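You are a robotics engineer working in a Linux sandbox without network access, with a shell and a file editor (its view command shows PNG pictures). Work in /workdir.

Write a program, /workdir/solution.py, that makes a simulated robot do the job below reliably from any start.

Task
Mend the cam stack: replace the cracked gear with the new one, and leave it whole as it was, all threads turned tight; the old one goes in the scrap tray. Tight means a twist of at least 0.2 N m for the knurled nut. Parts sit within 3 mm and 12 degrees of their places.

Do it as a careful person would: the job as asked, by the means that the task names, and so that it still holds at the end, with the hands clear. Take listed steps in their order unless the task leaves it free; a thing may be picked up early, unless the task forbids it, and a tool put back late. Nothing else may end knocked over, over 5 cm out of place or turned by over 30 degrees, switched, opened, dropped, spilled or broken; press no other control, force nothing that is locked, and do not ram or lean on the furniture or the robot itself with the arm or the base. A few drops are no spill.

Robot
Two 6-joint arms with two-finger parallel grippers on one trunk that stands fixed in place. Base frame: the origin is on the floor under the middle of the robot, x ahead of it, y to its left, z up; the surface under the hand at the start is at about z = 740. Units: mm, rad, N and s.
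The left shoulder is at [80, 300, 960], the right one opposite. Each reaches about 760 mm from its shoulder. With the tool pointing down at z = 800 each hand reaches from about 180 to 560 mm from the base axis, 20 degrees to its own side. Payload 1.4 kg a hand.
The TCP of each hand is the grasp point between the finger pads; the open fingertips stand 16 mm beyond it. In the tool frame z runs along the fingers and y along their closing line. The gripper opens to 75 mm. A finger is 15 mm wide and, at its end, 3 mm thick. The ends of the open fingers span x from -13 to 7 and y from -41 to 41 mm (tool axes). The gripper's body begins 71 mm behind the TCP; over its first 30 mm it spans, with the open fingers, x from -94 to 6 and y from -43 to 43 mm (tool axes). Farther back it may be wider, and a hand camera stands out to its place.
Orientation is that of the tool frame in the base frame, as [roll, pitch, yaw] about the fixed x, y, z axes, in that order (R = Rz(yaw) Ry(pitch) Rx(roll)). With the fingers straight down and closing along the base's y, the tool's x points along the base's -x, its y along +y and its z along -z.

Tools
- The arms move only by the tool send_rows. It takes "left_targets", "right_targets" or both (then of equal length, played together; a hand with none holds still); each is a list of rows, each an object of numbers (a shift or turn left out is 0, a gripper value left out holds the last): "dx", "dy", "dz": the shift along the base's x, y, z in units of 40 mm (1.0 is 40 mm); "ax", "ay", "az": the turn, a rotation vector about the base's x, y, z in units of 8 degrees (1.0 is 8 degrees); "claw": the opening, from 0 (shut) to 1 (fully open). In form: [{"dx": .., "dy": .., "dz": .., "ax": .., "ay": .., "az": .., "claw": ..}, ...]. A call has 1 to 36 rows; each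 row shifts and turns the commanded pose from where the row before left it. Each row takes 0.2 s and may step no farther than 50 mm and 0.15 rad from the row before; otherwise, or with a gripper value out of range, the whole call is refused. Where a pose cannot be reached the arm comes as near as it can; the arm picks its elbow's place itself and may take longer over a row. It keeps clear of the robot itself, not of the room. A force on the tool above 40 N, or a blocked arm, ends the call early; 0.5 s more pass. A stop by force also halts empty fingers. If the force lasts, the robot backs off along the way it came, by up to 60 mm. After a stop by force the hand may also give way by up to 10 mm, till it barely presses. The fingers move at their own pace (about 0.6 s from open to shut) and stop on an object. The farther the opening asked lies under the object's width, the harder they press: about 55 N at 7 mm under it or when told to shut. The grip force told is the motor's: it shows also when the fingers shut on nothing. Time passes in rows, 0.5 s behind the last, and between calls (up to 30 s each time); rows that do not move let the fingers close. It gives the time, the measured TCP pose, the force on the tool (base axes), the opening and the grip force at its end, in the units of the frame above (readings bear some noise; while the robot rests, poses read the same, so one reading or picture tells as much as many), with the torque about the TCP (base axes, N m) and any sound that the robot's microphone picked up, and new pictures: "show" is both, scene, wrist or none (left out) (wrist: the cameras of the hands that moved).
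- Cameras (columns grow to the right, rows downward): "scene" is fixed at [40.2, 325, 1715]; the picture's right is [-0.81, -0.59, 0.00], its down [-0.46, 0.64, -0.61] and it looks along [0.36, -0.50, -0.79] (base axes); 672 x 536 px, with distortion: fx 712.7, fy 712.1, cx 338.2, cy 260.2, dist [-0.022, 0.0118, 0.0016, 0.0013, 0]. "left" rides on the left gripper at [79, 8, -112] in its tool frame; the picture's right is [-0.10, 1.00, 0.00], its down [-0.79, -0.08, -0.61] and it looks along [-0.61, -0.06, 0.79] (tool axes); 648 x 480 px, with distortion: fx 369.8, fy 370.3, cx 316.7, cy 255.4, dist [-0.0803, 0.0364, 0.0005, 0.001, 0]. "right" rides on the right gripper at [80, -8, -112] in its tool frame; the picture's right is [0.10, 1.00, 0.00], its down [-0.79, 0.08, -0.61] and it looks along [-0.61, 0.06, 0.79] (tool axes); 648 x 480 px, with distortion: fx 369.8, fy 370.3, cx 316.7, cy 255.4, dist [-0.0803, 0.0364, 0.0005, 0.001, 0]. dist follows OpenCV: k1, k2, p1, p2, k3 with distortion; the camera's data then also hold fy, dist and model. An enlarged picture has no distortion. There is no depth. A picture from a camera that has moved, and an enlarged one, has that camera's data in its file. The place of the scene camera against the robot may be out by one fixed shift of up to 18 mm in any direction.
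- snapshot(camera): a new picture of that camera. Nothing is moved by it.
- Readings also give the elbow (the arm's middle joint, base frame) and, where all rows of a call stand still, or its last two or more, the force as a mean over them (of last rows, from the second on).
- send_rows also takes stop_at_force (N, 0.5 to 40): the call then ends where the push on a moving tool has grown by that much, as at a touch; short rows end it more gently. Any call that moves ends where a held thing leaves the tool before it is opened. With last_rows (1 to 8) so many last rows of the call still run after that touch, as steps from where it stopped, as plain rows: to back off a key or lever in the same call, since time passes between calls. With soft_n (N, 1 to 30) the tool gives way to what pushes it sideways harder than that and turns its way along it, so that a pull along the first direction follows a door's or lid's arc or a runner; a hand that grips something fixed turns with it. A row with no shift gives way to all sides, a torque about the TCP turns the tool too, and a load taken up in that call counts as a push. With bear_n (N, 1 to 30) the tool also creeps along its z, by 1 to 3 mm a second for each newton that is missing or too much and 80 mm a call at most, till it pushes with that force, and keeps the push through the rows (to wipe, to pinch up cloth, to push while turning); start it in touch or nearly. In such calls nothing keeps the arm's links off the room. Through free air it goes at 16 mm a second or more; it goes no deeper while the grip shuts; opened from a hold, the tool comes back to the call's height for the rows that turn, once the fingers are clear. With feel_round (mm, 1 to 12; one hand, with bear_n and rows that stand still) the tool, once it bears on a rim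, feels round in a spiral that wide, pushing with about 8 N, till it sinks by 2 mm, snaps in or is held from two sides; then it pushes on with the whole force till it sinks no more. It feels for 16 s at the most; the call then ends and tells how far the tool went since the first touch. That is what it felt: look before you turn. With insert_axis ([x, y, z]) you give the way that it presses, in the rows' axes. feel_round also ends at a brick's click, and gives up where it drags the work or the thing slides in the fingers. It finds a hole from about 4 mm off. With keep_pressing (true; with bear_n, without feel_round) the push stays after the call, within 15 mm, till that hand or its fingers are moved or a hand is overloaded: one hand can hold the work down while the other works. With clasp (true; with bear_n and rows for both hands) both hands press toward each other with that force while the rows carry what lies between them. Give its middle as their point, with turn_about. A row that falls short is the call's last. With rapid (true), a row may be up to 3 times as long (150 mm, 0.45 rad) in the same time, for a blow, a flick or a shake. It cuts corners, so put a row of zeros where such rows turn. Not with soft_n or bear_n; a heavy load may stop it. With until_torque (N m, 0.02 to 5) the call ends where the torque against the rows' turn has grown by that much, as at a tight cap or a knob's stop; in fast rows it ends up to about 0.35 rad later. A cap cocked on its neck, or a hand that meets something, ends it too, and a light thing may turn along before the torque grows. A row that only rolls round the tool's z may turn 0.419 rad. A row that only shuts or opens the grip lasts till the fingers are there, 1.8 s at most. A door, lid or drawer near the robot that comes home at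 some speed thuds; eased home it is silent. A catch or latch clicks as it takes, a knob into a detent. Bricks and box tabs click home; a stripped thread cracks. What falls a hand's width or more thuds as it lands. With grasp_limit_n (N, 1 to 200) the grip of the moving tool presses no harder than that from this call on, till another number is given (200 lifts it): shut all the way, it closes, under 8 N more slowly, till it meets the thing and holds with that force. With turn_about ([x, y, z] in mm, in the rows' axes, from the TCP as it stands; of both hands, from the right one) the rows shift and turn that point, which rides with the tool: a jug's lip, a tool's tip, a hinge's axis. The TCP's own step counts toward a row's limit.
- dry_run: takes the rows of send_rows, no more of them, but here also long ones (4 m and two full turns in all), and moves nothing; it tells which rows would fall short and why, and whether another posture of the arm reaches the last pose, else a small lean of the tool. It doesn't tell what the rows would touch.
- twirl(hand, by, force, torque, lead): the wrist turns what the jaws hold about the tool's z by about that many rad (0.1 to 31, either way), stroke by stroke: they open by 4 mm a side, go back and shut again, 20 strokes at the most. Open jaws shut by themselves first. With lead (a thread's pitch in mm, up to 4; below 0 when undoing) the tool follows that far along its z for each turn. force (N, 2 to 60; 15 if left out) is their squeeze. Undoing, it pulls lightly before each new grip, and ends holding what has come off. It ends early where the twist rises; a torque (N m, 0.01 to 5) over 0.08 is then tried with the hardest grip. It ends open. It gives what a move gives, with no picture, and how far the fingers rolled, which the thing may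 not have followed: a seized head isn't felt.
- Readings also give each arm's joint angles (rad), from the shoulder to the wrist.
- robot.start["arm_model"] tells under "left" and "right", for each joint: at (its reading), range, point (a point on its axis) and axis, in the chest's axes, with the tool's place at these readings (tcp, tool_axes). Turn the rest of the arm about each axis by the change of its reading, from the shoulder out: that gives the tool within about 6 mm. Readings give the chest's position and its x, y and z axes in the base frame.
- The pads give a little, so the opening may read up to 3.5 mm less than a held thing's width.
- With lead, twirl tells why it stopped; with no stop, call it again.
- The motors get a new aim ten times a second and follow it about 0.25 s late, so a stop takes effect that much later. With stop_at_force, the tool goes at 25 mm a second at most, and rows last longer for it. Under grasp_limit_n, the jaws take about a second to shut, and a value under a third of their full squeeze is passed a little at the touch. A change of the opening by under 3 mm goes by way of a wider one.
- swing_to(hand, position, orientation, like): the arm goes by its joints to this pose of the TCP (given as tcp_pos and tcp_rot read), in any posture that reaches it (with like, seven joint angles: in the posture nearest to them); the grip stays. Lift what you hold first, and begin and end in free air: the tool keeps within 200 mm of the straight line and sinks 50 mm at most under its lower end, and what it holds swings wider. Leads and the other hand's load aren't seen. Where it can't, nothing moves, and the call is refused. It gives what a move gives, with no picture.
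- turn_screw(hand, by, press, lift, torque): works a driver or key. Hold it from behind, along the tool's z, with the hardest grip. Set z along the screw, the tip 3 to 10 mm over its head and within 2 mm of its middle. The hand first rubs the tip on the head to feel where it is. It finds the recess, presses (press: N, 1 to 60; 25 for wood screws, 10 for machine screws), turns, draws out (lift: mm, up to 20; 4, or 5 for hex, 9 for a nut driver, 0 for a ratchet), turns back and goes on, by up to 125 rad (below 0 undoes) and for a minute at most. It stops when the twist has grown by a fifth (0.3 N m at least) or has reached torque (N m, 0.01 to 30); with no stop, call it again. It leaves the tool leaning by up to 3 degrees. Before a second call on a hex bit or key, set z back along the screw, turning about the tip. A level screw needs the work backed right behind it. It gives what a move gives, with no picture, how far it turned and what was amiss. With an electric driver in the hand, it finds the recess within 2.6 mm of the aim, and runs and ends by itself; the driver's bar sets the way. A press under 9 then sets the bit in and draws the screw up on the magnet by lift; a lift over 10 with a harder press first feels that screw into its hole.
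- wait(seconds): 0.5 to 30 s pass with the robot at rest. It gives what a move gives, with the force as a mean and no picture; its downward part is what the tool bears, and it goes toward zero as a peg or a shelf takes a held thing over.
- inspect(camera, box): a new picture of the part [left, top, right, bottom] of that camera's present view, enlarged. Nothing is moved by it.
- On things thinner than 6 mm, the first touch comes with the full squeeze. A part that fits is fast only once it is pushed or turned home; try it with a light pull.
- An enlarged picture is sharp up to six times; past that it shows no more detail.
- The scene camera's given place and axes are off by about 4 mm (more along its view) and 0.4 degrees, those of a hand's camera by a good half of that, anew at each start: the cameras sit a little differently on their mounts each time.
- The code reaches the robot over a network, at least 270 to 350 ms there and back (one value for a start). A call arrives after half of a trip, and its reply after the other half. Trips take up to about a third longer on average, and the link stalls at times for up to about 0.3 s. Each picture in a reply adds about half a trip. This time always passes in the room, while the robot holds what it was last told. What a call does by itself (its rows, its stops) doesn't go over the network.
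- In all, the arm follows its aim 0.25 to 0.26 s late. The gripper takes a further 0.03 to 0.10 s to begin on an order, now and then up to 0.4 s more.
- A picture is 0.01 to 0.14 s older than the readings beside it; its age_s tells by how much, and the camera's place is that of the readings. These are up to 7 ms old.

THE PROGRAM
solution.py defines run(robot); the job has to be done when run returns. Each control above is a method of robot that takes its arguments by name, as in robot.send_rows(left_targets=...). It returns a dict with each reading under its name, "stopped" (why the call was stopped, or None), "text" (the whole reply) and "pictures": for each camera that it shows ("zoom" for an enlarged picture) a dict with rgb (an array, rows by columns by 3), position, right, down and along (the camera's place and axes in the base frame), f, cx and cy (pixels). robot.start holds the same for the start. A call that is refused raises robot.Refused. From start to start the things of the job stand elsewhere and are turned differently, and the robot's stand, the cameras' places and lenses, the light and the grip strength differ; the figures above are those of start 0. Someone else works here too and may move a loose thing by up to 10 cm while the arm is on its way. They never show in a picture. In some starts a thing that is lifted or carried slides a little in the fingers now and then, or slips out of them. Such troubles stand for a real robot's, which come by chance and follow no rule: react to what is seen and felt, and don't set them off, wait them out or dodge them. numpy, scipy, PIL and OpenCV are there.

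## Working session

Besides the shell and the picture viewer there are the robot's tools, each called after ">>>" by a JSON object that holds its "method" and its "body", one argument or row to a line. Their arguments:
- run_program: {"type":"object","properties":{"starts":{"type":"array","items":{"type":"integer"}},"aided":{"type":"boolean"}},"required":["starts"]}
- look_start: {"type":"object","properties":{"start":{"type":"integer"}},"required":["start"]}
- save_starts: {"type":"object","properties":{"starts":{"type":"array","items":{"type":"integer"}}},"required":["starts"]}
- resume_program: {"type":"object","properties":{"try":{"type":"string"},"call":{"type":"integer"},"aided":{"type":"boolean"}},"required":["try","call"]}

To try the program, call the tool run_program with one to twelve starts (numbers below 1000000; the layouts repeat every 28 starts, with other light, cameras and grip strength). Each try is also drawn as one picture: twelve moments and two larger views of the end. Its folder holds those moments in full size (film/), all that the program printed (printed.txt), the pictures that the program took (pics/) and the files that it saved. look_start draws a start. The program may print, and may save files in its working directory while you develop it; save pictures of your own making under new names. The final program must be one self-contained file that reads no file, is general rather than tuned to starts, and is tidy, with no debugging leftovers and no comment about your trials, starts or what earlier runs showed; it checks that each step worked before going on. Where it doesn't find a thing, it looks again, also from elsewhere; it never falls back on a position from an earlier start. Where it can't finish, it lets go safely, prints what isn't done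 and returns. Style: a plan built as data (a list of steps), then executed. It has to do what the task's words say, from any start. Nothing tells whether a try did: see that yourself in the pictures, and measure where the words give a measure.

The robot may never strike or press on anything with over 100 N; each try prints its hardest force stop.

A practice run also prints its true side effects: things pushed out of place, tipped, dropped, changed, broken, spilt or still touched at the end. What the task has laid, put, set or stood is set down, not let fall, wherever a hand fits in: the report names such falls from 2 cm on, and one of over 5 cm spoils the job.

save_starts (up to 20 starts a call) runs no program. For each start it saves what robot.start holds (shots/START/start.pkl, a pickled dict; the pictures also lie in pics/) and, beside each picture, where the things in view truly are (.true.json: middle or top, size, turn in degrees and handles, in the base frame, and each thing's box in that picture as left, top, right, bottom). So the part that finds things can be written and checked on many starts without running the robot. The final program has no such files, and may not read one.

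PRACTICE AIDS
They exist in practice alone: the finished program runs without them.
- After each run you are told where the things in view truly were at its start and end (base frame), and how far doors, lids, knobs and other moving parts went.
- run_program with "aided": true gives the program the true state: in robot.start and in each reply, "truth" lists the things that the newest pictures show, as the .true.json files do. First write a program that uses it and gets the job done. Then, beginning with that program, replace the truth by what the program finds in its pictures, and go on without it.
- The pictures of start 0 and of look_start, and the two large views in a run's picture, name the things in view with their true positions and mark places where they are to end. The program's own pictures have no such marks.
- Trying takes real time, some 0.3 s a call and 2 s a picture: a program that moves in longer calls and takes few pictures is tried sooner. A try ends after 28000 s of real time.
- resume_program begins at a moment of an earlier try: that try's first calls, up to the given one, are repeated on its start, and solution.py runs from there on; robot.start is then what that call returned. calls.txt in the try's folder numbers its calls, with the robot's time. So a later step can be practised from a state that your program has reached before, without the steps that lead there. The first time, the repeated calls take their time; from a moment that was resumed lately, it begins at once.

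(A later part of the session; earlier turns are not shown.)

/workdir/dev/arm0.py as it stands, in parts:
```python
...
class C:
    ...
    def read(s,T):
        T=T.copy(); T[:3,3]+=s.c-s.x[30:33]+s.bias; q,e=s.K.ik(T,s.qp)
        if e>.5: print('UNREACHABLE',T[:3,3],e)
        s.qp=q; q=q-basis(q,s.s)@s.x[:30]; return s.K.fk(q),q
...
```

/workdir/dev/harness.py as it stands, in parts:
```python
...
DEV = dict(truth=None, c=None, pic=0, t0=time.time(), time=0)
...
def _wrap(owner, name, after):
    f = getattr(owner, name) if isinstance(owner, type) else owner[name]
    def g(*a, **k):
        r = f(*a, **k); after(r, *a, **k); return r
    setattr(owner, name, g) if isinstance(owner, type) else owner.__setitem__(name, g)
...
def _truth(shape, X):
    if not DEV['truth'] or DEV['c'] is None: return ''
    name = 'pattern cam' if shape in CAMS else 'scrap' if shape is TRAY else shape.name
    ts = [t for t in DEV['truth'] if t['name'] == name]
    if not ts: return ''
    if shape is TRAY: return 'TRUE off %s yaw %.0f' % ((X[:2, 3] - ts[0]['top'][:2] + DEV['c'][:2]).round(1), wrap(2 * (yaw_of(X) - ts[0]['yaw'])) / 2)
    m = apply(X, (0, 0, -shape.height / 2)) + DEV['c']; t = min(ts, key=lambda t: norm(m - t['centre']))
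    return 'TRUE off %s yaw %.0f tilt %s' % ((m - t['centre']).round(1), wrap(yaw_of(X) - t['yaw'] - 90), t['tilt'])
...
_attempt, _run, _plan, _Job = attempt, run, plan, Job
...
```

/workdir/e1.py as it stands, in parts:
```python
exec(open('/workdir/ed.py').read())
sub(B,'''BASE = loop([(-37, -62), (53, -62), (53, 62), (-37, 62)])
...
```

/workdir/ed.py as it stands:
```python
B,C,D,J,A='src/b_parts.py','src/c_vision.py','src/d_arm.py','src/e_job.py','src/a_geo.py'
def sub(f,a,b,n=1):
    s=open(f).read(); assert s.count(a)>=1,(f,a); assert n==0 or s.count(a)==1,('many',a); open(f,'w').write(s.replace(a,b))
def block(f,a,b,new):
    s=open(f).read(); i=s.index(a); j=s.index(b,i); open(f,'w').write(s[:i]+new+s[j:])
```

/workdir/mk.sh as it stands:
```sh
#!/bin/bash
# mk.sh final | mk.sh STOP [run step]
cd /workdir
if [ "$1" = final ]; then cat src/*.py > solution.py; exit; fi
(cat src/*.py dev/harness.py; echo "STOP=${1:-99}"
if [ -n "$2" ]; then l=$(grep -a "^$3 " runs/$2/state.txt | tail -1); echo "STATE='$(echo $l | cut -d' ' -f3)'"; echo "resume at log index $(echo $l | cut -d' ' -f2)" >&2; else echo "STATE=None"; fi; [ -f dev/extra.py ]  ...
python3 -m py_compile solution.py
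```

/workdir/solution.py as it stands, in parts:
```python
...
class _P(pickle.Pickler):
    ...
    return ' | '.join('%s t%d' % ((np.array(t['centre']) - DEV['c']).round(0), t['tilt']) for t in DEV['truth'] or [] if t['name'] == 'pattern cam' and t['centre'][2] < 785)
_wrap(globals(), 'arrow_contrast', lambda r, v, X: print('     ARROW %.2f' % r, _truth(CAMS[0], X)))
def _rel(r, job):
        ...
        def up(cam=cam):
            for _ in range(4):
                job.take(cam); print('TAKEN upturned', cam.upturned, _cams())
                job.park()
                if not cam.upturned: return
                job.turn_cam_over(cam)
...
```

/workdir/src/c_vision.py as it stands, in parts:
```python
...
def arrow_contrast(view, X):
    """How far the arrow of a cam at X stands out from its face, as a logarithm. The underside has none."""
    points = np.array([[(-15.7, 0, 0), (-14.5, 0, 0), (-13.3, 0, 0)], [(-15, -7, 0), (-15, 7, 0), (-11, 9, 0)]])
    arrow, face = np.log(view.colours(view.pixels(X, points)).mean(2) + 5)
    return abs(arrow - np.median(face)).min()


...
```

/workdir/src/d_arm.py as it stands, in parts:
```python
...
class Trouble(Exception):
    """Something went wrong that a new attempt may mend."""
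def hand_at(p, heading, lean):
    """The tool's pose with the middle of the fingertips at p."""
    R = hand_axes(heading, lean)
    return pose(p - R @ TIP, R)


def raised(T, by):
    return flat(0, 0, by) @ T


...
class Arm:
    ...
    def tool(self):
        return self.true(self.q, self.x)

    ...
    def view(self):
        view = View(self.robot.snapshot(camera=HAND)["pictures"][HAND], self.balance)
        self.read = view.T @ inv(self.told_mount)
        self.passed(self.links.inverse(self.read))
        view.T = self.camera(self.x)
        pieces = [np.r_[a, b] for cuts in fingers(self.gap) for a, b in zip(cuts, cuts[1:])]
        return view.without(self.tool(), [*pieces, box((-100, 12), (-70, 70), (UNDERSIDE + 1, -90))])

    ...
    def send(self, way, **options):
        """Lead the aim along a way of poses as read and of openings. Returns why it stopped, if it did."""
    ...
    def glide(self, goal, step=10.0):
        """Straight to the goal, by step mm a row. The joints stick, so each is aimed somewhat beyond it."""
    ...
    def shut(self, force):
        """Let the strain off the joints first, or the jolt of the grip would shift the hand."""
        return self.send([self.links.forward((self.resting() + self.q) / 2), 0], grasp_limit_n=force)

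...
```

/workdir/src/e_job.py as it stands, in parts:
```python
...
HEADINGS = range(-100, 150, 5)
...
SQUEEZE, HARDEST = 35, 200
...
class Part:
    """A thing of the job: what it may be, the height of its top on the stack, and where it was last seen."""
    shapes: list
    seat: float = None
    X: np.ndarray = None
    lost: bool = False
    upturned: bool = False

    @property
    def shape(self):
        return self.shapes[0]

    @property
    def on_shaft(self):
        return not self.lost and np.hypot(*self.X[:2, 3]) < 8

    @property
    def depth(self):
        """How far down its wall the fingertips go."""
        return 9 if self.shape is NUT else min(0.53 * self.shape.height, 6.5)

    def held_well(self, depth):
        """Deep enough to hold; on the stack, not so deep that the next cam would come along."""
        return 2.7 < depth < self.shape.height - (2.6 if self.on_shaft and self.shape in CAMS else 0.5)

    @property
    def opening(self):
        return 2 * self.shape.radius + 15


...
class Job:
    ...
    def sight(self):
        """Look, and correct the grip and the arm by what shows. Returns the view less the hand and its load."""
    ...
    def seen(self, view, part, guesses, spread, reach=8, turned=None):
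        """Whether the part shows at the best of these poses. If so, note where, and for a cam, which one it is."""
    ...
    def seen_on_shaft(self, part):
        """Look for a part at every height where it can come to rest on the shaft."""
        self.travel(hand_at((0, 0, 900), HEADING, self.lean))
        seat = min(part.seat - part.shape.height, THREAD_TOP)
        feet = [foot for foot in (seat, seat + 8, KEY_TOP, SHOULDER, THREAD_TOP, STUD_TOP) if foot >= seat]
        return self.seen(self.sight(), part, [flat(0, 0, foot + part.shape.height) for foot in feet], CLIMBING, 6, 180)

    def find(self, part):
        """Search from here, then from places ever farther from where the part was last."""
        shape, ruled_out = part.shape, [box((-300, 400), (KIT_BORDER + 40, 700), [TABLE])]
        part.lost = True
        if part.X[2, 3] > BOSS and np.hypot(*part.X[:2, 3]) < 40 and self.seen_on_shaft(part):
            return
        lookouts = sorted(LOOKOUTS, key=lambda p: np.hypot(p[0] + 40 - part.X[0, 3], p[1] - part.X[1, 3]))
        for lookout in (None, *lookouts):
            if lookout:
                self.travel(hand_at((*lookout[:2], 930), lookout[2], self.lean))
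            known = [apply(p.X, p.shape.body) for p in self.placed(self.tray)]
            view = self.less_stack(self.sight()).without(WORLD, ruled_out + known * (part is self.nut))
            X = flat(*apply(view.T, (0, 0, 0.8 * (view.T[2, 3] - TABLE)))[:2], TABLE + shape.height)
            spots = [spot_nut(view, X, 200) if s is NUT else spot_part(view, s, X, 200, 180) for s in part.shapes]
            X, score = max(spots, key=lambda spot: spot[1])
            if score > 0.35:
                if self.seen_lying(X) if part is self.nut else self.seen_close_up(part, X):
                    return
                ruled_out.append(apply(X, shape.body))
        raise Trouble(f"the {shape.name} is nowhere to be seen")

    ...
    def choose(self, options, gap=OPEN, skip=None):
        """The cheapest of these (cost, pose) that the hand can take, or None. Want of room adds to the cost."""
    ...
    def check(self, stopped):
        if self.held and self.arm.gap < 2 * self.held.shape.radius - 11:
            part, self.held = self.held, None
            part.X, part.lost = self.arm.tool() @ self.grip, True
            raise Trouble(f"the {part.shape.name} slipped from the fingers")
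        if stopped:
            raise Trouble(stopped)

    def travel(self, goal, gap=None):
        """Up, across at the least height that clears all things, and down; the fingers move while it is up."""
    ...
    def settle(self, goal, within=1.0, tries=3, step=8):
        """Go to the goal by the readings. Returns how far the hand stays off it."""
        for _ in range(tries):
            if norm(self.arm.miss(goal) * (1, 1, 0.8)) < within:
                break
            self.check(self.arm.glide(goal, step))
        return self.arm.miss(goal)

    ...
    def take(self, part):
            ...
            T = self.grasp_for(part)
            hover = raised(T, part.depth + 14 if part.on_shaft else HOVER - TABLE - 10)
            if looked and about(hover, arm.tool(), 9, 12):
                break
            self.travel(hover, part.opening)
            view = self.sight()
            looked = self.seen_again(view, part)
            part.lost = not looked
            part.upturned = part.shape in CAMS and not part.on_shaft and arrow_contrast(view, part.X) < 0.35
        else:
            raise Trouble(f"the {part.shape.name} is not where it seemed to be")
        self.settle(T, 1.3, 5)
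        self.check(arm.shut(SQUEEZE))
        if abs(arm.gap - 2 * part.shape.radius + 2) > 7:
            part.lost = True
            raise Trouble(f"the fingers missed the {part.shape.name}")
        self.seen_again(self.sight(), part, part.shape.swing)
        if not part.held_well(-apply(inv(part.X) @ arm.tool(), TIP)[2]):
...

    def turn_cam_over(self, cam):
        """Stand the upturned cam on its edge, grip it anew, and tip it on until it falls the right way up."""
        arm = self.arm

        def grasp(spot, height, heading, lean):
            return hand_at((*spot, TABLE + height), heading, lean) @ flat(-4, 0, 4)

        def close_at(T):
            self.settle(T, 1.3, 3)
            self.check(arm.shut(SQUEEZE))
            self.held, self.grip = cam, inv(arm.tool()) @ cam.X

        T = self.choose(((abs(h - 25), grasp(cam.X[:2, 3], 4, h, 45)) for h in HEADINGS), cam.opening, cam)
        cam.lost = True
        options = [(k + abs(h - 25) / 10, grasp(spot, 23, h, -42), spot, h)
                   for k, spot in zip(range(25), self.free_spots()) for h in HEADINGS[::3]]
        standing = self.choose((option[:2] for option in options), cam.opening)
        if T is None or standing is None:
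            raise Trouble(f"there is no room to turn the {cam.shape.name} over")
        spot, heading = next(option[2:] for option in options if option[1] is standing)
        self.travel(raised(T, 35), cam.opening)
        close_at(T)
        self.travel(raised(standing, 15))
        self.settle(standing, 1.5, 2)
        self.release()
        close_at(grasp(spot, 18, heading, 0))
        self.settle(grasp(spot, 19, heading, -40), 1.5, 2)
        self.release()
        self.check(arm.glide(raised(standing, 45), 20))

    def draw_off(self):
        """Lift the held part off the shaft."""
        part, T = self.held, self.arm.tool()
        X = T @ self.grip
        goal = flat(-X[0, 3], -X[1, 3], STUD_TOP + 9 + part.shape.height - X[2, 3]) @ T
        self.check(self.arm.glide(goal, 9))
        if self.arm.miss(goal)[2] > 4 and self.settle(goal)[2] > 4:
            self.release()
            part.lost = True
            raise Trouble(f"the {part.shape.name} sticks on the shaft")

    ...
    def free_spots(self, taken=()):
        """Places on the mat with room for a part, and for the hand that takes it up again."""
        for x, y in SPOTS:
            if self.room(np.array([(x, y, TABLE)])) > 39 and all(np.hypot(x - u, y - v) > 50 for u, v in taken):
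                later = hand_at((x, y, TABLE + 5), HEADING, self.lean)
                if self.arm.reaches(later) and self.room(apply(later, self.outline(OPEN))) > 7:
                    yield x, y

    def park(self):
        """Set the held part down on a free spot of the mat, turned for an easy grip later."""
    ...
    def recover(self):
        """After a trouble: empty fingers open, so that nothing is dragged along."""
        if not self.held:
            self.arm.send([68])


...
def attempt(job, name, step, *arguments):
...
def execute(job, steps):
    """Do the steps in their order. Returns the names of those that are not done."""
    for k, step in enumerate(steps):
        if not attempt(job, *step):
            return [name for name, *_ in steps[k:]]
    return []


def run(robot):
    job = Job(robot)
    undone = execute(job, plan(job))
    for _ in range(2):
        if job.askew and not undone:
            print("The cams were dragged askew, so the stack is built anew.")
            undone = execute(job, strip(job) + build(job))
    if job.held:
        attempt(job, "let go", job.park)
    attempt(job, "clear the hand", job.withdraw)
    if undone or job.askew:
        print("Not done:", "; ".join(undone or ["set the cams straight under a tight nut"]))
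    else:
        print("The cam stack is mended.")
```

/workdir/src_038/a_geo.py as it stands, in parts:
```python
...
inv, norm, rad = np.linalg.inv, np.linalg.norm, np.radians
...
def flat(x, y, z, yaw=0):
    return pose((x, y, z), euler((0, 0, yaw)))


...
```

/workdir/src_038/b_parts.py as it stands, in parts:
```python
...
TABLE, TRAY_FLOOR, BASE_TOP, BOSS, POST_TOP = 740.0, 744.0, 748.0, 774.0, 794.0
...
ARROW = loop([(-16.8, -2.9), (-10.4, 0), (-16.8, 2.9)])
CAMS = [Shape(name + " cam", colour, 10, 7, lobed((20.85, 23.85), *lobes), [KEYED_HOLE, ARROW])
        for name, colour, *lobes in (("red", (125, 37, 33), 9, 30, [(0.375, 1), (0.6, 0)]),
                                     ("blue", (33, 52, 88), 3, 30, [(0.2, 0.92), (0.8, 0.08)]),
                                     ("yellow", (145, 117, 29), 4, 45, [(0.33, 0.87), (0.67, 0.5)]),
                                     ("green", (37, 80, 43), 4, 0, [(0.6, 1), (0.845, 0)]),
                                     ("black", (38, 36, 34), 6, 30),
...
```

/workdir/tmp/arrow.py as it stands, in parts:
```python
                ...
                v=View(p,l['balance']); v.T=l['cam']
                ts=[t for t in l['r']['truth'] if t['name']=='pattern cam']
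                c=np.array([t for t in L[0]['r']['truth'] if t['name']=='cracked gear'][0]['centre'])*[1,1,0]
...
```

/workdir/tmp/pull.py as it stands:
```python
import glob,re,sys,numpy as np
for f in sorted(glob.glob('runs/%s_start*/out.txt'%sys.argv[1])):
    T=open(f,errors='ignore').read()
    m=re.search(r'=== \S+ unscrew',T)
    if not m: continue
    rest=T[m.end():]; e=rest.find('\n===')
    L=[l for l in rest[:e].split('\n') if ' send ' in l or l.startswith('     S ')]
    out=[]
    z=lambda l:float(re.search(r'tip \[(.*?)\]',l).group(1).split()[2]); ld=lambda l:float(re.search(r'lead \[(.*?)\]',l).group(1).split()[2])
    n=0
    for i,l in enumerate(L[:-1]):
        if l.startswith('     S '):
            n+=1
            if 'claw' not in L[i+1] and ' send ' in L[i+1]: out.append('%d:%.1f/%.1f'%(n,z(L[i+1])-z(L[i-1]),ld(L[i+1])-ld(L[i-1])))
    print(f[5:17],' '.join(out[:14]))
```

```bash
cd /workdir; cat tmp/dep.py | head -30; python3 tmp/dep.py 038; python3 tmp/pull.py 038 | tail -30
```

```text
import re,sys,glob
for f in sorted(glob.glob('runs/%s_start*/out.txt'%sys.argv[1])):
    L=open(f,errors='ignore').read().split('\n'); out=[]
    for i,l in enumerate(L):
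        if 'DEPTH' in l:
            s=[x for x in L[max(0,i-30):i] if ' send ' in x][-3:]
            z=[float(re.search(r'tip \[\s*(\S+)\s+(\S+)\s+(\S+?)\s*\]',x).group(3)) for x in s]
            w=l.split(); out.append('%s%s%s(%+.1f)'%(w[1],w[-2][0],'' if w[-1]=='True' else '!',z[-1]-z[-2]))
    print(f[5:17],' '.join(out))
038_start103 3.0s(+0.6) 4.7s(+1.2) 5.5s(+0.4) 4.7s(+0.3) 5.7m(+0.1) 4.8m(+0.5) 4.1m(-0.2) 5.1m(+0.5) 5.4m(+0.2) 4.3m(+0.2)
038_start211 4.9s(+0.2) 6.5s(+0.3) 7.0s(-0.3) 7.0s(-0.2) 5.2m(+0.0) 5.9m(+0.1) 5.1m(-0.3) 4.8m(+0.5) 5.6m(+0.1) 4.2m(+0.1) 6.4m(+0.1)
038_start212 3.2s(+0.4) 6.9s(-0.8) 6.4s(-0.3) 4.8s(+0.4) 4.2m(+0.1) 4.0m(+0.3) 4.8m(-0.2) 4.3m(-0.2) 5.1m(+0.2) 5.3m(+0.9) 4.9m(-0.2) 4.6m(+0.0)
038_start215 2.0s!(+2.0) 1.4s!(+2.9) 3.3s(+0.2) 5.1s(+2.0) 3.5s(+1.7) 5.0s(+0.0) 4.4m(+0.5) 6.3m(+0.3) 4.6m(-0.1) 5.0m(+0.1) 4.6m(+0.3) 3.5m(+1.0) 4.7m(+0.1) 4.3m(+0.0)
038_start228 3.7s(+0.8) 6.8s(-1.1) 5.6s(+0.5) 5.5s(+0.3) 5.8m(+0.1) 4.2m(+0.5) 5.8m(+0.0) 4.5m(+0.1) 4.7m(+0.0) 4.8m(+0.2) 4.4m(+0.0) 6.4m(+0.2) 5.2m(+0.1) 4.8m(-0.1) 4.7m(+0.0) 4.6m(+0.0) 5.1m(+0.2) 5.2m(+0.1) 5.1m(+0.1) 5.3m(+0.1) 4.6m(+0.2)
038_start229 4.4s(+0.2) 5.3s(+0.1) 3.6s(+0.9) 3.9s(+0.8) 4.9m(+0.1) 4.5m(+0.3) 4.0m(-0.1) 4.6m(+1.0) 4.8m(+0.3) 4.8m(-1.1) 5.0m(+0.5) 4.5m(+0.1) 3.9m(+0.7) 6.0m(+0.1) 5.6m(+0.5) 5.1m(-0.1) 5.3m(+0.2) 4.4m(+0.4) 4.6m(+0.1) 5.6m(+0.3)
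038_start230 3.5s(+0.0) 5.7s(+0.5) 5.4s(-0.3) 5.6s(+0.4) 4.4m(+0.1) 5.0m(+0.1) 4.3m(+0.1) 5.5m(+0.1) 4.3m(+0.2) 5.1m(+0.5) 4.9m(+0.5)
038_start99/ 8.9m(+0.1) 4.9s(-0.2) 5.6s(+1.1) 6.6s(-1.3) 5.1s(+0.9) 4.4s(+2.3) 4.6m(+0.3) 5.3m(+0.7) 5.6m(-0.2) 4.8m(+0.1) 5.1m(+0.3) 6.3m(+0.1) 6.0m(-0.5) 5.0m(+0.0)
038_start103 10:0.3/12.0 11:12.4/0.4
038_start211 9:0.6/11.7 10:0.3/12.0 11:11.9/0.8
038_start212 9:0.5/12.3 10:8.1/4.5
038_start215 9:0.4/12.0 10:0.3/11.9 11:10.9/1.6
038_start228 9:0.5/12.1 10:7.8/4.8
038_start229 10:0.2/12.1 11:10.4/2.4
038_start230 9:0.4/12.3 10:9.3/3.4
038_start99/ 9:0.2/12.0 10:0.2/12.0 11:12.3/0.4
```

```bash
cd /workdir; grep -a -n -A16 "^FLIP green" runs/038_start228/out.txt | sed -n 1,72p | cut -c1-170; echo; grep -a -n -A16 "^FLIP orange" runs/038_start229/out.txt | tail -17 | cut -c1-170;  grep -a "ARROW" runs/038_start229/out.txt | tail -4
```

```text
497:FLIP green cam [ -34. -177.  750.]
498-  282 t505 send n12   -> tip [ -27.8 -171.8  788.9] h 24.7 lean 45.0 lead [-0.8 -1.5  1.1] gap 62.2 F [-2.  1.  0.] Mz -0.03 
499-  283 t506 send n2   -> tip [ -28.9 -174.5  777.5] h 24.5 lean 45.0 lead [-2.5 -1.7 -1.6] gap 62.2 F [-1.  1.  1.] Mz -0.03 
500-  284 t508 send n6   -> tip [ -30.3 -176.4  745.3] h 24.9 lean 44.5 lead [-0.9 -0.7 -2.8] gap 62.2 F [-0.  1.  0.] Mz 0.00 
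501-  285 t510 send n2   -> tip [ -28.7 -175.4  743.3] h 25.2 lean 45.0 lead [-1.2  0.5 -2. ] gap 62.2 F [ 0. -0.  1.] Mz 0.00 
502-  286 t512 send n3 claw 0 {'grasp_limit_n': 35} -> tip [ -27.  -175.5  744.5] h 25.4 lean 45.4 lead [-0.9 -0.1 -0.9] gap 43.4 F [-1. -1.  1.] Mz 0.00 
503-  287 t516 send n15   -> tip [ -66.6 -229.9  790.3] h 46.8 lean 39.3 lead [-1.3 -0.1 -0.5] gap 43.4 F [ 2.  0. -0.] Mz 0.01 
504-  288 t517 send n2   -> tip [ -69.6 -229.7  770.8] h 49.7 lean 42.0 lead [0.2 1.  0.7] gap 43.4 F [-2. -1.  0.] Mz -0.03 
505-  289 t518 send n3   -> tip [ -65.4 -227.6  759.2] h 50.2 lean 41.8 lead [-1.4 -0.1 -1.9] gap 43.4 F [-2.  0. -0.] Mz 0.01 
506-  290 t519 send n2   -> tip [ -66.8 -228.4  758.7] h 49.9 lean 42.1 lead [-3.8 -0.7 -3.5] gap 43.4 F [1. 0. 1.] Mz -0.05 
507-  291 t521 send n2 claw 63  -> tip [ -67.1 -228.2  759. ] h 50.0 lean 42.1 lead [-3.4 -0.7 -3.6] gap 62.4 F [ 1. -0.  1.] Mz 0.02 
508-  292 look
509-FLIP rel [ -61. -220.] [ -67. -227.  763.] t90 | [-102. -161.  745.] t0 | [-116.  -93.  745.] t0
510-  293 t524 send n7   -> tip [ -66.5 -223.5  753.4] h 50.5 lean 0.6 lead [-0.1 -1.2  0.4] gap 62.4 F [ 2.  0. -0.] Mz 0.03 
511-  294 t525 send n2   -> tip [ -66.8 -226.5  753.5] h 49.9 lean 0.5 lead [ 1.  -0.7  1. ] gap 62.4 F [ 1.  1. -0.] Mz -0.01 
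512-  295 t526 send n2   -> tip [ -65.3 -226.9  754.1] h 50.0 lean 0.4 lead [0.9 0.3 1. ] gap 62.4 F [ 0.  1. -1.] Mz -0.06 
513-  296 t528 send n3 claw 0 {'grasp_limit_n': 35} -> tip [ -65.  -226.7  754.2] h 49.8 lean 0.4 lead [-0.   0.1 -0.2] gap 44.7 F [-0. -0. -0.] Mz 0.01 
--
569:FLIP green cam [ -32. -177.  750.]
570-  330 t584 send n9   -> tip [ -27.1 -173.6  788.9] h 24.6 lean 45.0 lead [-0.3 -0.3  0.9] gap 62.7 F [ 1.  0. -1.] Mz 0.00 
571-  331 t585 send n2   -> tip [ -28.5 -174.9  776.6] h 24.6 lean 44.9 lead [-1.  -0.4 -1.1] gap 62.7 F [0. 0. 1.] Mz 0.00 
572-  332 t587 send n5   -> tip [ -28.4 -175.7  744.2] h 24.8 lean 44.7 lead [-0.   0.2 -1.6] gap 62.7 F [0. 0. 1.] Mz 0.02 
573-  333 t588 send n2   -> tip [ -27.8 -175.4  743.4] h 24.8 lean 45.0 lead [ 1.2  0.4 -0.7] gap 62.7 F [0. 1. 0.] Mz -0.01 
574-  334 t590 send n3 claw 0 {'grasp_limit_n': 35} -> tip [ -25.7 -175.5  744.5] h 24.9 lean 45.5 lead [-1.   0.1 -0.6] gap 41.9 F [ 1. -0.  1.] Mz -0.03 
575-  335 t594 send n15   -> tip [ -67.8 -229.2  790.7] h 46.9 lean 39.5 lead [-0.2 -0.5 -0.8] gap 41.6 F [-3. -1.  0.] Mz 0.01 
576-  336 t596 send n2   -> tip [ -67.  -228.4  772.5] h 49.7 lean 41.9 lead [-1.4 -0.3 -1.4] gap 41.6 F [-2. -1.  1.] Mz -0.03 
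577-  337 t597 send n3   -> tip [ -68.  -228.9  758.8] h 50.1 lean 42.1 lead [-0.5  0.1 -3.1] gap 41.9 F [-4. -1.  1.] Mz -0.06 
578-  338 t598 send n2 claw 63  -> tip [ -67.7 -228.7  758.8] h 50.2 lean 42.1 lead [-0.6 -0.2 -3. ] gap 62.6 F [ 2. -0.  2.] Mz -0.07 
579-  339 look
580-FLIP rel [ -61. -221.] [ -84. -249.  745.] t180 | [-102. -161.  745.] t0 | [-116.  -93.  745.] t0
581-  340 t601 send n7   -> tip [ -65.6 -224.5  753.1] h 50.4 lean 0.1 lead [ 0.2 -0.   1. ] gap 62.6 F [ 2. -0. -0.] Mz 0.01 
582-  341 t602 send n2   -> tip [ -66.4 -226.   754.2] h 50.1 lean 0.4 lead [1.1 0.1 1.4] gap 62.6 F [ 2. -1. -0.] Mz 0.04 
583-  342 t606 send n3 claw 0 {'grasp_limit_n': 35} -> tip [ -66.2 -225.8  753.8] h 49.8 lean 0.4 lead [-0.1 -0.1  0.1] gap 0.0 F [0. 0. 0.] Mz -0.03 
584-  343 t608 send n7   -> tip [ -66.1 -230.7  753.7] h 50.0 lean 39.6 lead [-1.5  0.1 -1.5] gap 0.0 F [-4. -2.  2.] Mz -0.03 
585-  344 look
--
630:FLIP green cam [ -34. -177.  747.]
631-  368 t647 send n12   -> tip [ -29.2 -174.   788.7] h 24.3 lean 44.6 lead [0.1 0.5 1.4] gap 62.9 F [ 2. -0. -0.] Mz 0.00 
632-  369 t648 send n2   -> tip [ -29.3 -174.6  779.2] h 24.8 lean 45.1 lead [-1.5 -0.3 -2.9] gap 62.9 F [-0.  1.  1.] Mz -0.01 
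633-  370 t650 send n6   -> tip [ -30.7 -173.9  742.9] h 25.0 lean 44.7 lead [-0.8  0.9 -1.7] gap 62.9 F [0. 1. 1.] Mz -0.05 
634-  371 t651 send n2   -> tip [ -27.1 -175.8  745.2] h 25.3 lean 45.6 lead [-1.2  0.8 -1.1] gap 62.9 F [-1.  0. -0.] Mz 0.01 
635-  372 t652 send n2   -> tip [ -30.6 -174.5  743.2] h 24.7 lean 44.7 lead [1.4 1.5 0.5] gap 62.9 F [0. 0. 0.] Mz 0.00 
636-  373 t655 send n3 claw 0 {'grasp_limit_n': 35} -> tip [ -28.8 -174.4  744.2] h 24.8 lean 45.2 lead [-1.2 -0.  -1. ] gap 43.2 F [ 0. -0.  1.] Mz -0.01 
637-  374 t659 send n15   -> tip [ -67.9 -230.   789.1] h 46.9 lean 39.3 lead [-0.   0.5  0.6] gap 43.2 F [-1. -1. -1.] Mz -0.05 
638-  375 t660 send n2   -> tip [ -67.4 -229.2  772.5] h 49.8 lean 42.1 lead [-0.5  0.7  0.3] gap 43.2 F [-2. -0. -0.] Mz -0.03 
639-  376 t662 send n3   -> tip [ -67.4 -228.2  759.2] h 50.1 lean 42.0 lead [-0.8  0.8 -2.5] gap 43.2 F [-1.  0.  0.] Mz -0.01 
640-  377 t663 send n2   -> tip [ -70.  -229.4  754.7] h 50.4 lean 42.2 lead [0.5 0.4 0.7] gap 43.2 F [ 1.  0. -1.] Mz 0.00 
641-  378 t664 send n2 claw 63  -> tip [ -69.1 -229.7  755.6] h 50.5 lean 42.4 lead [-0.4  0.2 -0.3] gap 63.3 F [-0.  0. -1.] Mz -0.01 
642-  379 look
643-FLIP rel [ -63. -221.] [ -89. -248.  745.] t180 | [-102. -161.  745.] t0 | [-116.  -93.  745.] t0
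644-  380 t667 send n7   -> tip [ -62.8 -222.4  756.2] h 50.2 lean 0.0 lead [-0.7 -0.7 -0. ] gap 63.3 F [ 1.  1. -0.] Mz 0.01 
645-  381 t668 send n2   -> tip [ -66.9 -226.4  753.3] h 50.2 lean 0.2 lead [ 0.7 -0.3  0.8] gap 63.3 F [-0.  0. -0.] Mz -0.02 
646-  382 t669 send n2   -> tip [ -65.4 -226.1  754.2] h 50.0 lean 0.1 lead [2.6 0.2 1.7] gap 63.3 F [-0. -1. -2.] Mz -0.01 
--
712:FLIP green cam [ -34. -178.  750.]
713-  420 t736 send n12   -> tip [ -27.5 -174.2  789.6] h 24.6 lean 45.1 lead [-1.4 -0.6  0.5] gap 62.8 F [ 0.  0. -1.] Mz -0.03 
714-  421 t737 send n2   -> tip [ -30.1 -176.2  777.4] h 24.5 lean 44.8 lead [-2.1 -0.4 -2.1] gap 62.8 F [ 1. -0.  0.] Mz 0.03 
715-  422 t739 send n6   -> tip [ -30.6 -176.3  744. ] h 24.7 lean 44.8 lead [-0.8  0.6 -2.1] gap 62.8 F [0. 0. 0.] Mz -0.05 
716-  423 t740 send n2   -> tip [ -28.9 -175.9  743.4] h 25.1 lean 45.0 lead [ 1.4  1.4 -0.3] gap 62.8 F [-1.  0.  2.] Mz -0.03 
717-  424 t742 send n3 claw 0 {'grasp_limit_n': 35} -> tip [ -27.8 -176.2  744. ] h 25.2 lean 45.2 lead [-0.6  0.7 -0.2] gap 41.8 F [-0.  0.  0.] Mz -0.02 
718-  425 t746 send n15   -> tip [ -67.2 -229.8  789.9] h 46.9 lean 39.4 lead [-0.6  0.1 -0.1] gap 41.0 F [-2.  0.  2.] Mz -0.05 
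719-  426 t748 send n2   -> tip [ -67.  -228.3  771.6] h 49.7 lean 41.7 lead [-1.6  0.2  0.1] gap 41.0 F [-2.  0. -0.] Mz -0.04 
720-  427 t749 send n3   -> tip [ -68.2 -228.7  759. ] h 50.2 lean 42.4 lead [-0.8  0.3 -2.1] gap 41.0 F [-1. -0.  1.] Mz 0.01 
721-  428 t750 send n2 claw 63  -> tip [ -68.1 -228.5  758.1] h 50.3 lean 42.6 lead [-0.9  0.  -1.3] gap 62.4 F [-2.  0.  0.] Mz -0.04 
722-  429 look
723-FLIP rel [ -61. -221.] [ -86. -247.  745.] t180 | [-102. -161.  745.] t0 | [-116.  -93.  745.] t0
724-  430 t753 send n7   -> tip [ -66.1 -223.   754.6] h 50.5 lean 0.1 lead [-0.1 -1.   1.2] gap 62.4 F [ 2. -0. -0.] Mz -0.03 
725-  431 t754 send n2   -> tip [ -65.9 -226.6  754.3] h 50.1 lean 0.1 lead [ 0.4 -0.3 -1.9] gap 62.4 F [-1.  1.  1.] Mz -0.04 
726-  432 t757 send n3 claw 0 {'grasp_limit_n': 35} -> tip [ -65.9 -226.2  754.7] h 50.0 lean 0.2 lead [-0.  -0.4 -0.5] gap 0.0 F [-1.  1.  0.] Mz -0.01 
727-  433 t760 send n7   -> tip [ -67.6 -231.3  753.2] h 49.6 lean 39.9 lead [-0.6  0.3 -1.4] gap 0.0 F [-3. -1.  2.] Mz -0.01 
728-  434 look
--

1227:FLIP orange cam [ -52. -160.  750.]
1228-  690 t1238 send n15   -> tip [ -48.2 -155.2  789.2] h 44.6 lean 44.6 lead [ 0.3 -0.4  1. ] gap 63.2 F [ 2.  0. -1.] Mz -0.01 
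1229-  691 t1239 send n2   -> tip [ -48.7 -155.8  778.1] h 44.7 lean 44.8 lead [-1.4 -0.4 -2. ] gap 63.2 F [1. 1. 1.] Mz -0.04 
1230-  692 t1241 send n6   -> tip [ -48.8 -155.7  744.4] h 45.4 lean 45.1 lead [-1.2 -0.6 -2. ] gap 63.2 F [-0.  1.  1.] Mz 0.02 
1231-  693 t1243 send n3 claw 0 {'grasp_limit_n': 35} -> tip [ -47.  -155.2  745.7] h 45.6 lean 45.3 lead [-1.  -0.5 -0.9] gap 24.9 F [0. 0. 0.] Mz -0.01 
1232-  694 t1248 send n18   -> tip [ -51.8 -160.9  789.4] h 108.8 lean 41.6 lead [ 0.8 -1.2  0.2] gap 24.9 F [-1.  1. -0.] Mz 0.01 
1233-  695 look
1234-FLIP end 
1235-fit cam 6: the orange cam slipped from the fingers
1236-  696 t1250 send n2 claw 68  -> tip [ -52.3 -160.8  789.5] h 109.1 lean 41.6 lead [ 1.1 -1.  -0.1] gap 68.1 F [ 0. -0.  1.] Mz -0.03 
1237-  697 look
1238-     wide orange cam [ -76.4 -227.2  750. ] [  0.   0. -24.] 0.68
1239-  698 t1256 send n18   -> tip [ -48.3 -222.8  793. ] h 0.7 lean 9.4 lead [1.  0.6 2. ] gap 68.1 F [-1.  1. -0.] Mz -0.02 
1240-  699 t1257 send n2 claw 75  -> tip [ -48.2 -222.6  793. ] h 0.7 lean 9.4 lead [0.8 0.3 1.9] gap 74.6 F [-0.  0.  0.] Mz 0.01 
1241-  700 t1258 send n2   -> tip [ -46.3 -223.9  795.7] h -0.1 lean 10.0 lead [0.1 0.5 1.4] gap 74.6 F [0. 1. 0.] Mz 0.02 
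1242-  701 look
1243-       learn base y [-0.8 -0.3  0.1] [-0.2  0.4] n 66 share 0.96 tip moved [ 0.3 -0.2  0.2] 
     ARROW 0.11 TRUE off [ 2.8 -3.4 -0.1] yaw 72 tilt 180
     ARROW 0.10 TRUE off [ 1.8  0.4 -0.1] yaw 0 tilt 180
     ARROW 0.01 TRUE off [ 2.8 -3.1 -0.1] yaw -71 tilt 180
     ARROW 0.57 TRUE off [0.3 0.1 0.1] yaw 1 tilt 0
```

```bash
cd /workdir; cat > tmp/p.py <<'EOF'
exec(open('/workdir/ed.py').read())
s = open(J).read()
a = s.index('    def turn_cam_over'); b = s.index('    def draw_off')
s = s[:a] + '''    def turn_cam_over(self, cam):
        """Stand the upturned cam on its edge, and tip it on in a loose grip until it falls the right way up."""
        arm = self.arm

        def grasp(spot, heading, lean, height, ahead=0):
            return flat(*spot, TABLE + height, heading) @ hand_at((ahead, 0, 0), 0, lean) @ flat(-4, 0, 4)

        T = self.choose(((abs(h - 25), grasp(cam.X[:2, 3], h, 45, 4)) for h in HEADINGS), cam.opening, cam)
        cam.lost = True
        options = [(k + abs(h - 25) / 10, grasp(spot, h, -42, 22), grasp(spot, h, -42, 18, 14))
                   for k, spot in zip(range(25), self.free_spots()) for h in HEADINGS[::3]]
        standing = self.choose((option[:2] for option in options), cam.opening)
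        if T is None or standing is None:
            raise Trouble(f"there is no room to turn the {cam.shape.name} over")
        self.travel(raised(T, 35), cam.opening)
        self.sight()
        self.settle(raised(T, -2), 1.3, 3)
        self.check(arm.shut(SQUEEZE))
        self.held, self.grip = cam, inv(arm.tool()) @ cam.X
        self.check(None)
        self.travel(raised(standing, 15))
        self.settle(raised(standing, -2), 1.5, 2)
        self.check(arm.send([], grasp_limit_n=5))
        self.check(arm.glide(next(option[2] for option in options if option[1] is standing), 3))
        self.release()
        self.check(arm.glide(raised(standing, 45), 20))

''' + s[b:]
open(J, 'w').write(s)
sub(J, '''            part.upturned = part.shape in CAMS and not part.on_shaft and arrow_contrast(view, part.X) < 0.35
''', '''            part.upturned = part.upturned and arrow_contrast(view, part.X) < 0.38
''')
sub(J, '''        part.lost = True
        if part.X[2, 3] > BOSS and np.hypot(*part.X[:2, 3]) < 40 and self.seen_on_shaft(part):
            return
''', '''        part.lost = True
        if part.X[2, 3] > BOSS and np.hypot(*part.X[:2, 3]) < 40 and self.seen_on_shaft(part):
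            return
        part.upturned = shape in CAMS
''')
sub(J, '''    """A thing of the job: what it may be, the height of its top on the stack, and where it was last seen."""
''', '''    """A thing of the job: what it may be, the height of its top on the stack, and where it was last seen.
    A cam that had to be searched for counts as upturned until its arrow is seen."""
''')
EOF
python3 tmp/p.py
cat > dev/extra.py <<'EOF'

def _cams(near):
    ts = [t for t in DEV['truth'] or [] if t['name'] == 'pattern cam' and t['centre'][2] < 785]
    ts = sorted(ts, key=lambda t: norm((np.array(t['centre']) - DEV['c'])[:2] - near))[:1]
    return ' | '.join('%s t%d' % ((np.array(t['centre']) - DEV['c']).round(0), t['tilt']) for t in ts)
_wrap(globals(), 'arrow_contrast', lambda r, v, X: print('     ARROW %.2f' % r, _truth(CAMS[0], X)))
_rl = Job.release
def release(job):
    if DEV.get('flip'):
        job.arm.view(); DEV['flip'] += ' held ' + _cams(job.arm.tool()[:2, 3])
    _rl(job)
Job.release = release
_tco = Job.turn_cam_over
def turn_cam_over(job, cam):
    DEV['flip'] = 'FLIP %s %s' % (cam.shape.name[:3], _cams(cam.X[:2, 3])); print('     flip')
    try: _tco(job, cam)
    finally:
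        job.arm.view(); print(DEV['flip'], 'end', _cams(job.arm.tool()[:2, 3])); DEV['flip'] = False
Job.turn_cam_over = turn_cam_over
def _run(robot):
    job = Job(robot); P = _plan(job)
    if execute(job, P[:10]): return
    for k, cam in ((20, job.cams[5]), (19, job.cams[4]), (18, job.cams[3])):
        try:
            if cam.lost: job.find(cam)
            job.turn_cam_over(cam)
        except Trouble as t: print('flip:', t); job.recover()
        if job.held: attempt(job, 'let go', job.park)
        for _ in range(4):
            try:
                job.take(cam); job.park()
                if not cam.upturned: break
                job.turn_cam_over(cam)
            except Trouble as t:
                print('right:', t); job.recover()
                if 'nowhere' in str(t): break
    attempt(job, "clear the hand", job.withdraw)
EOF
./mk.sh 99
```

```text
(no output)
```

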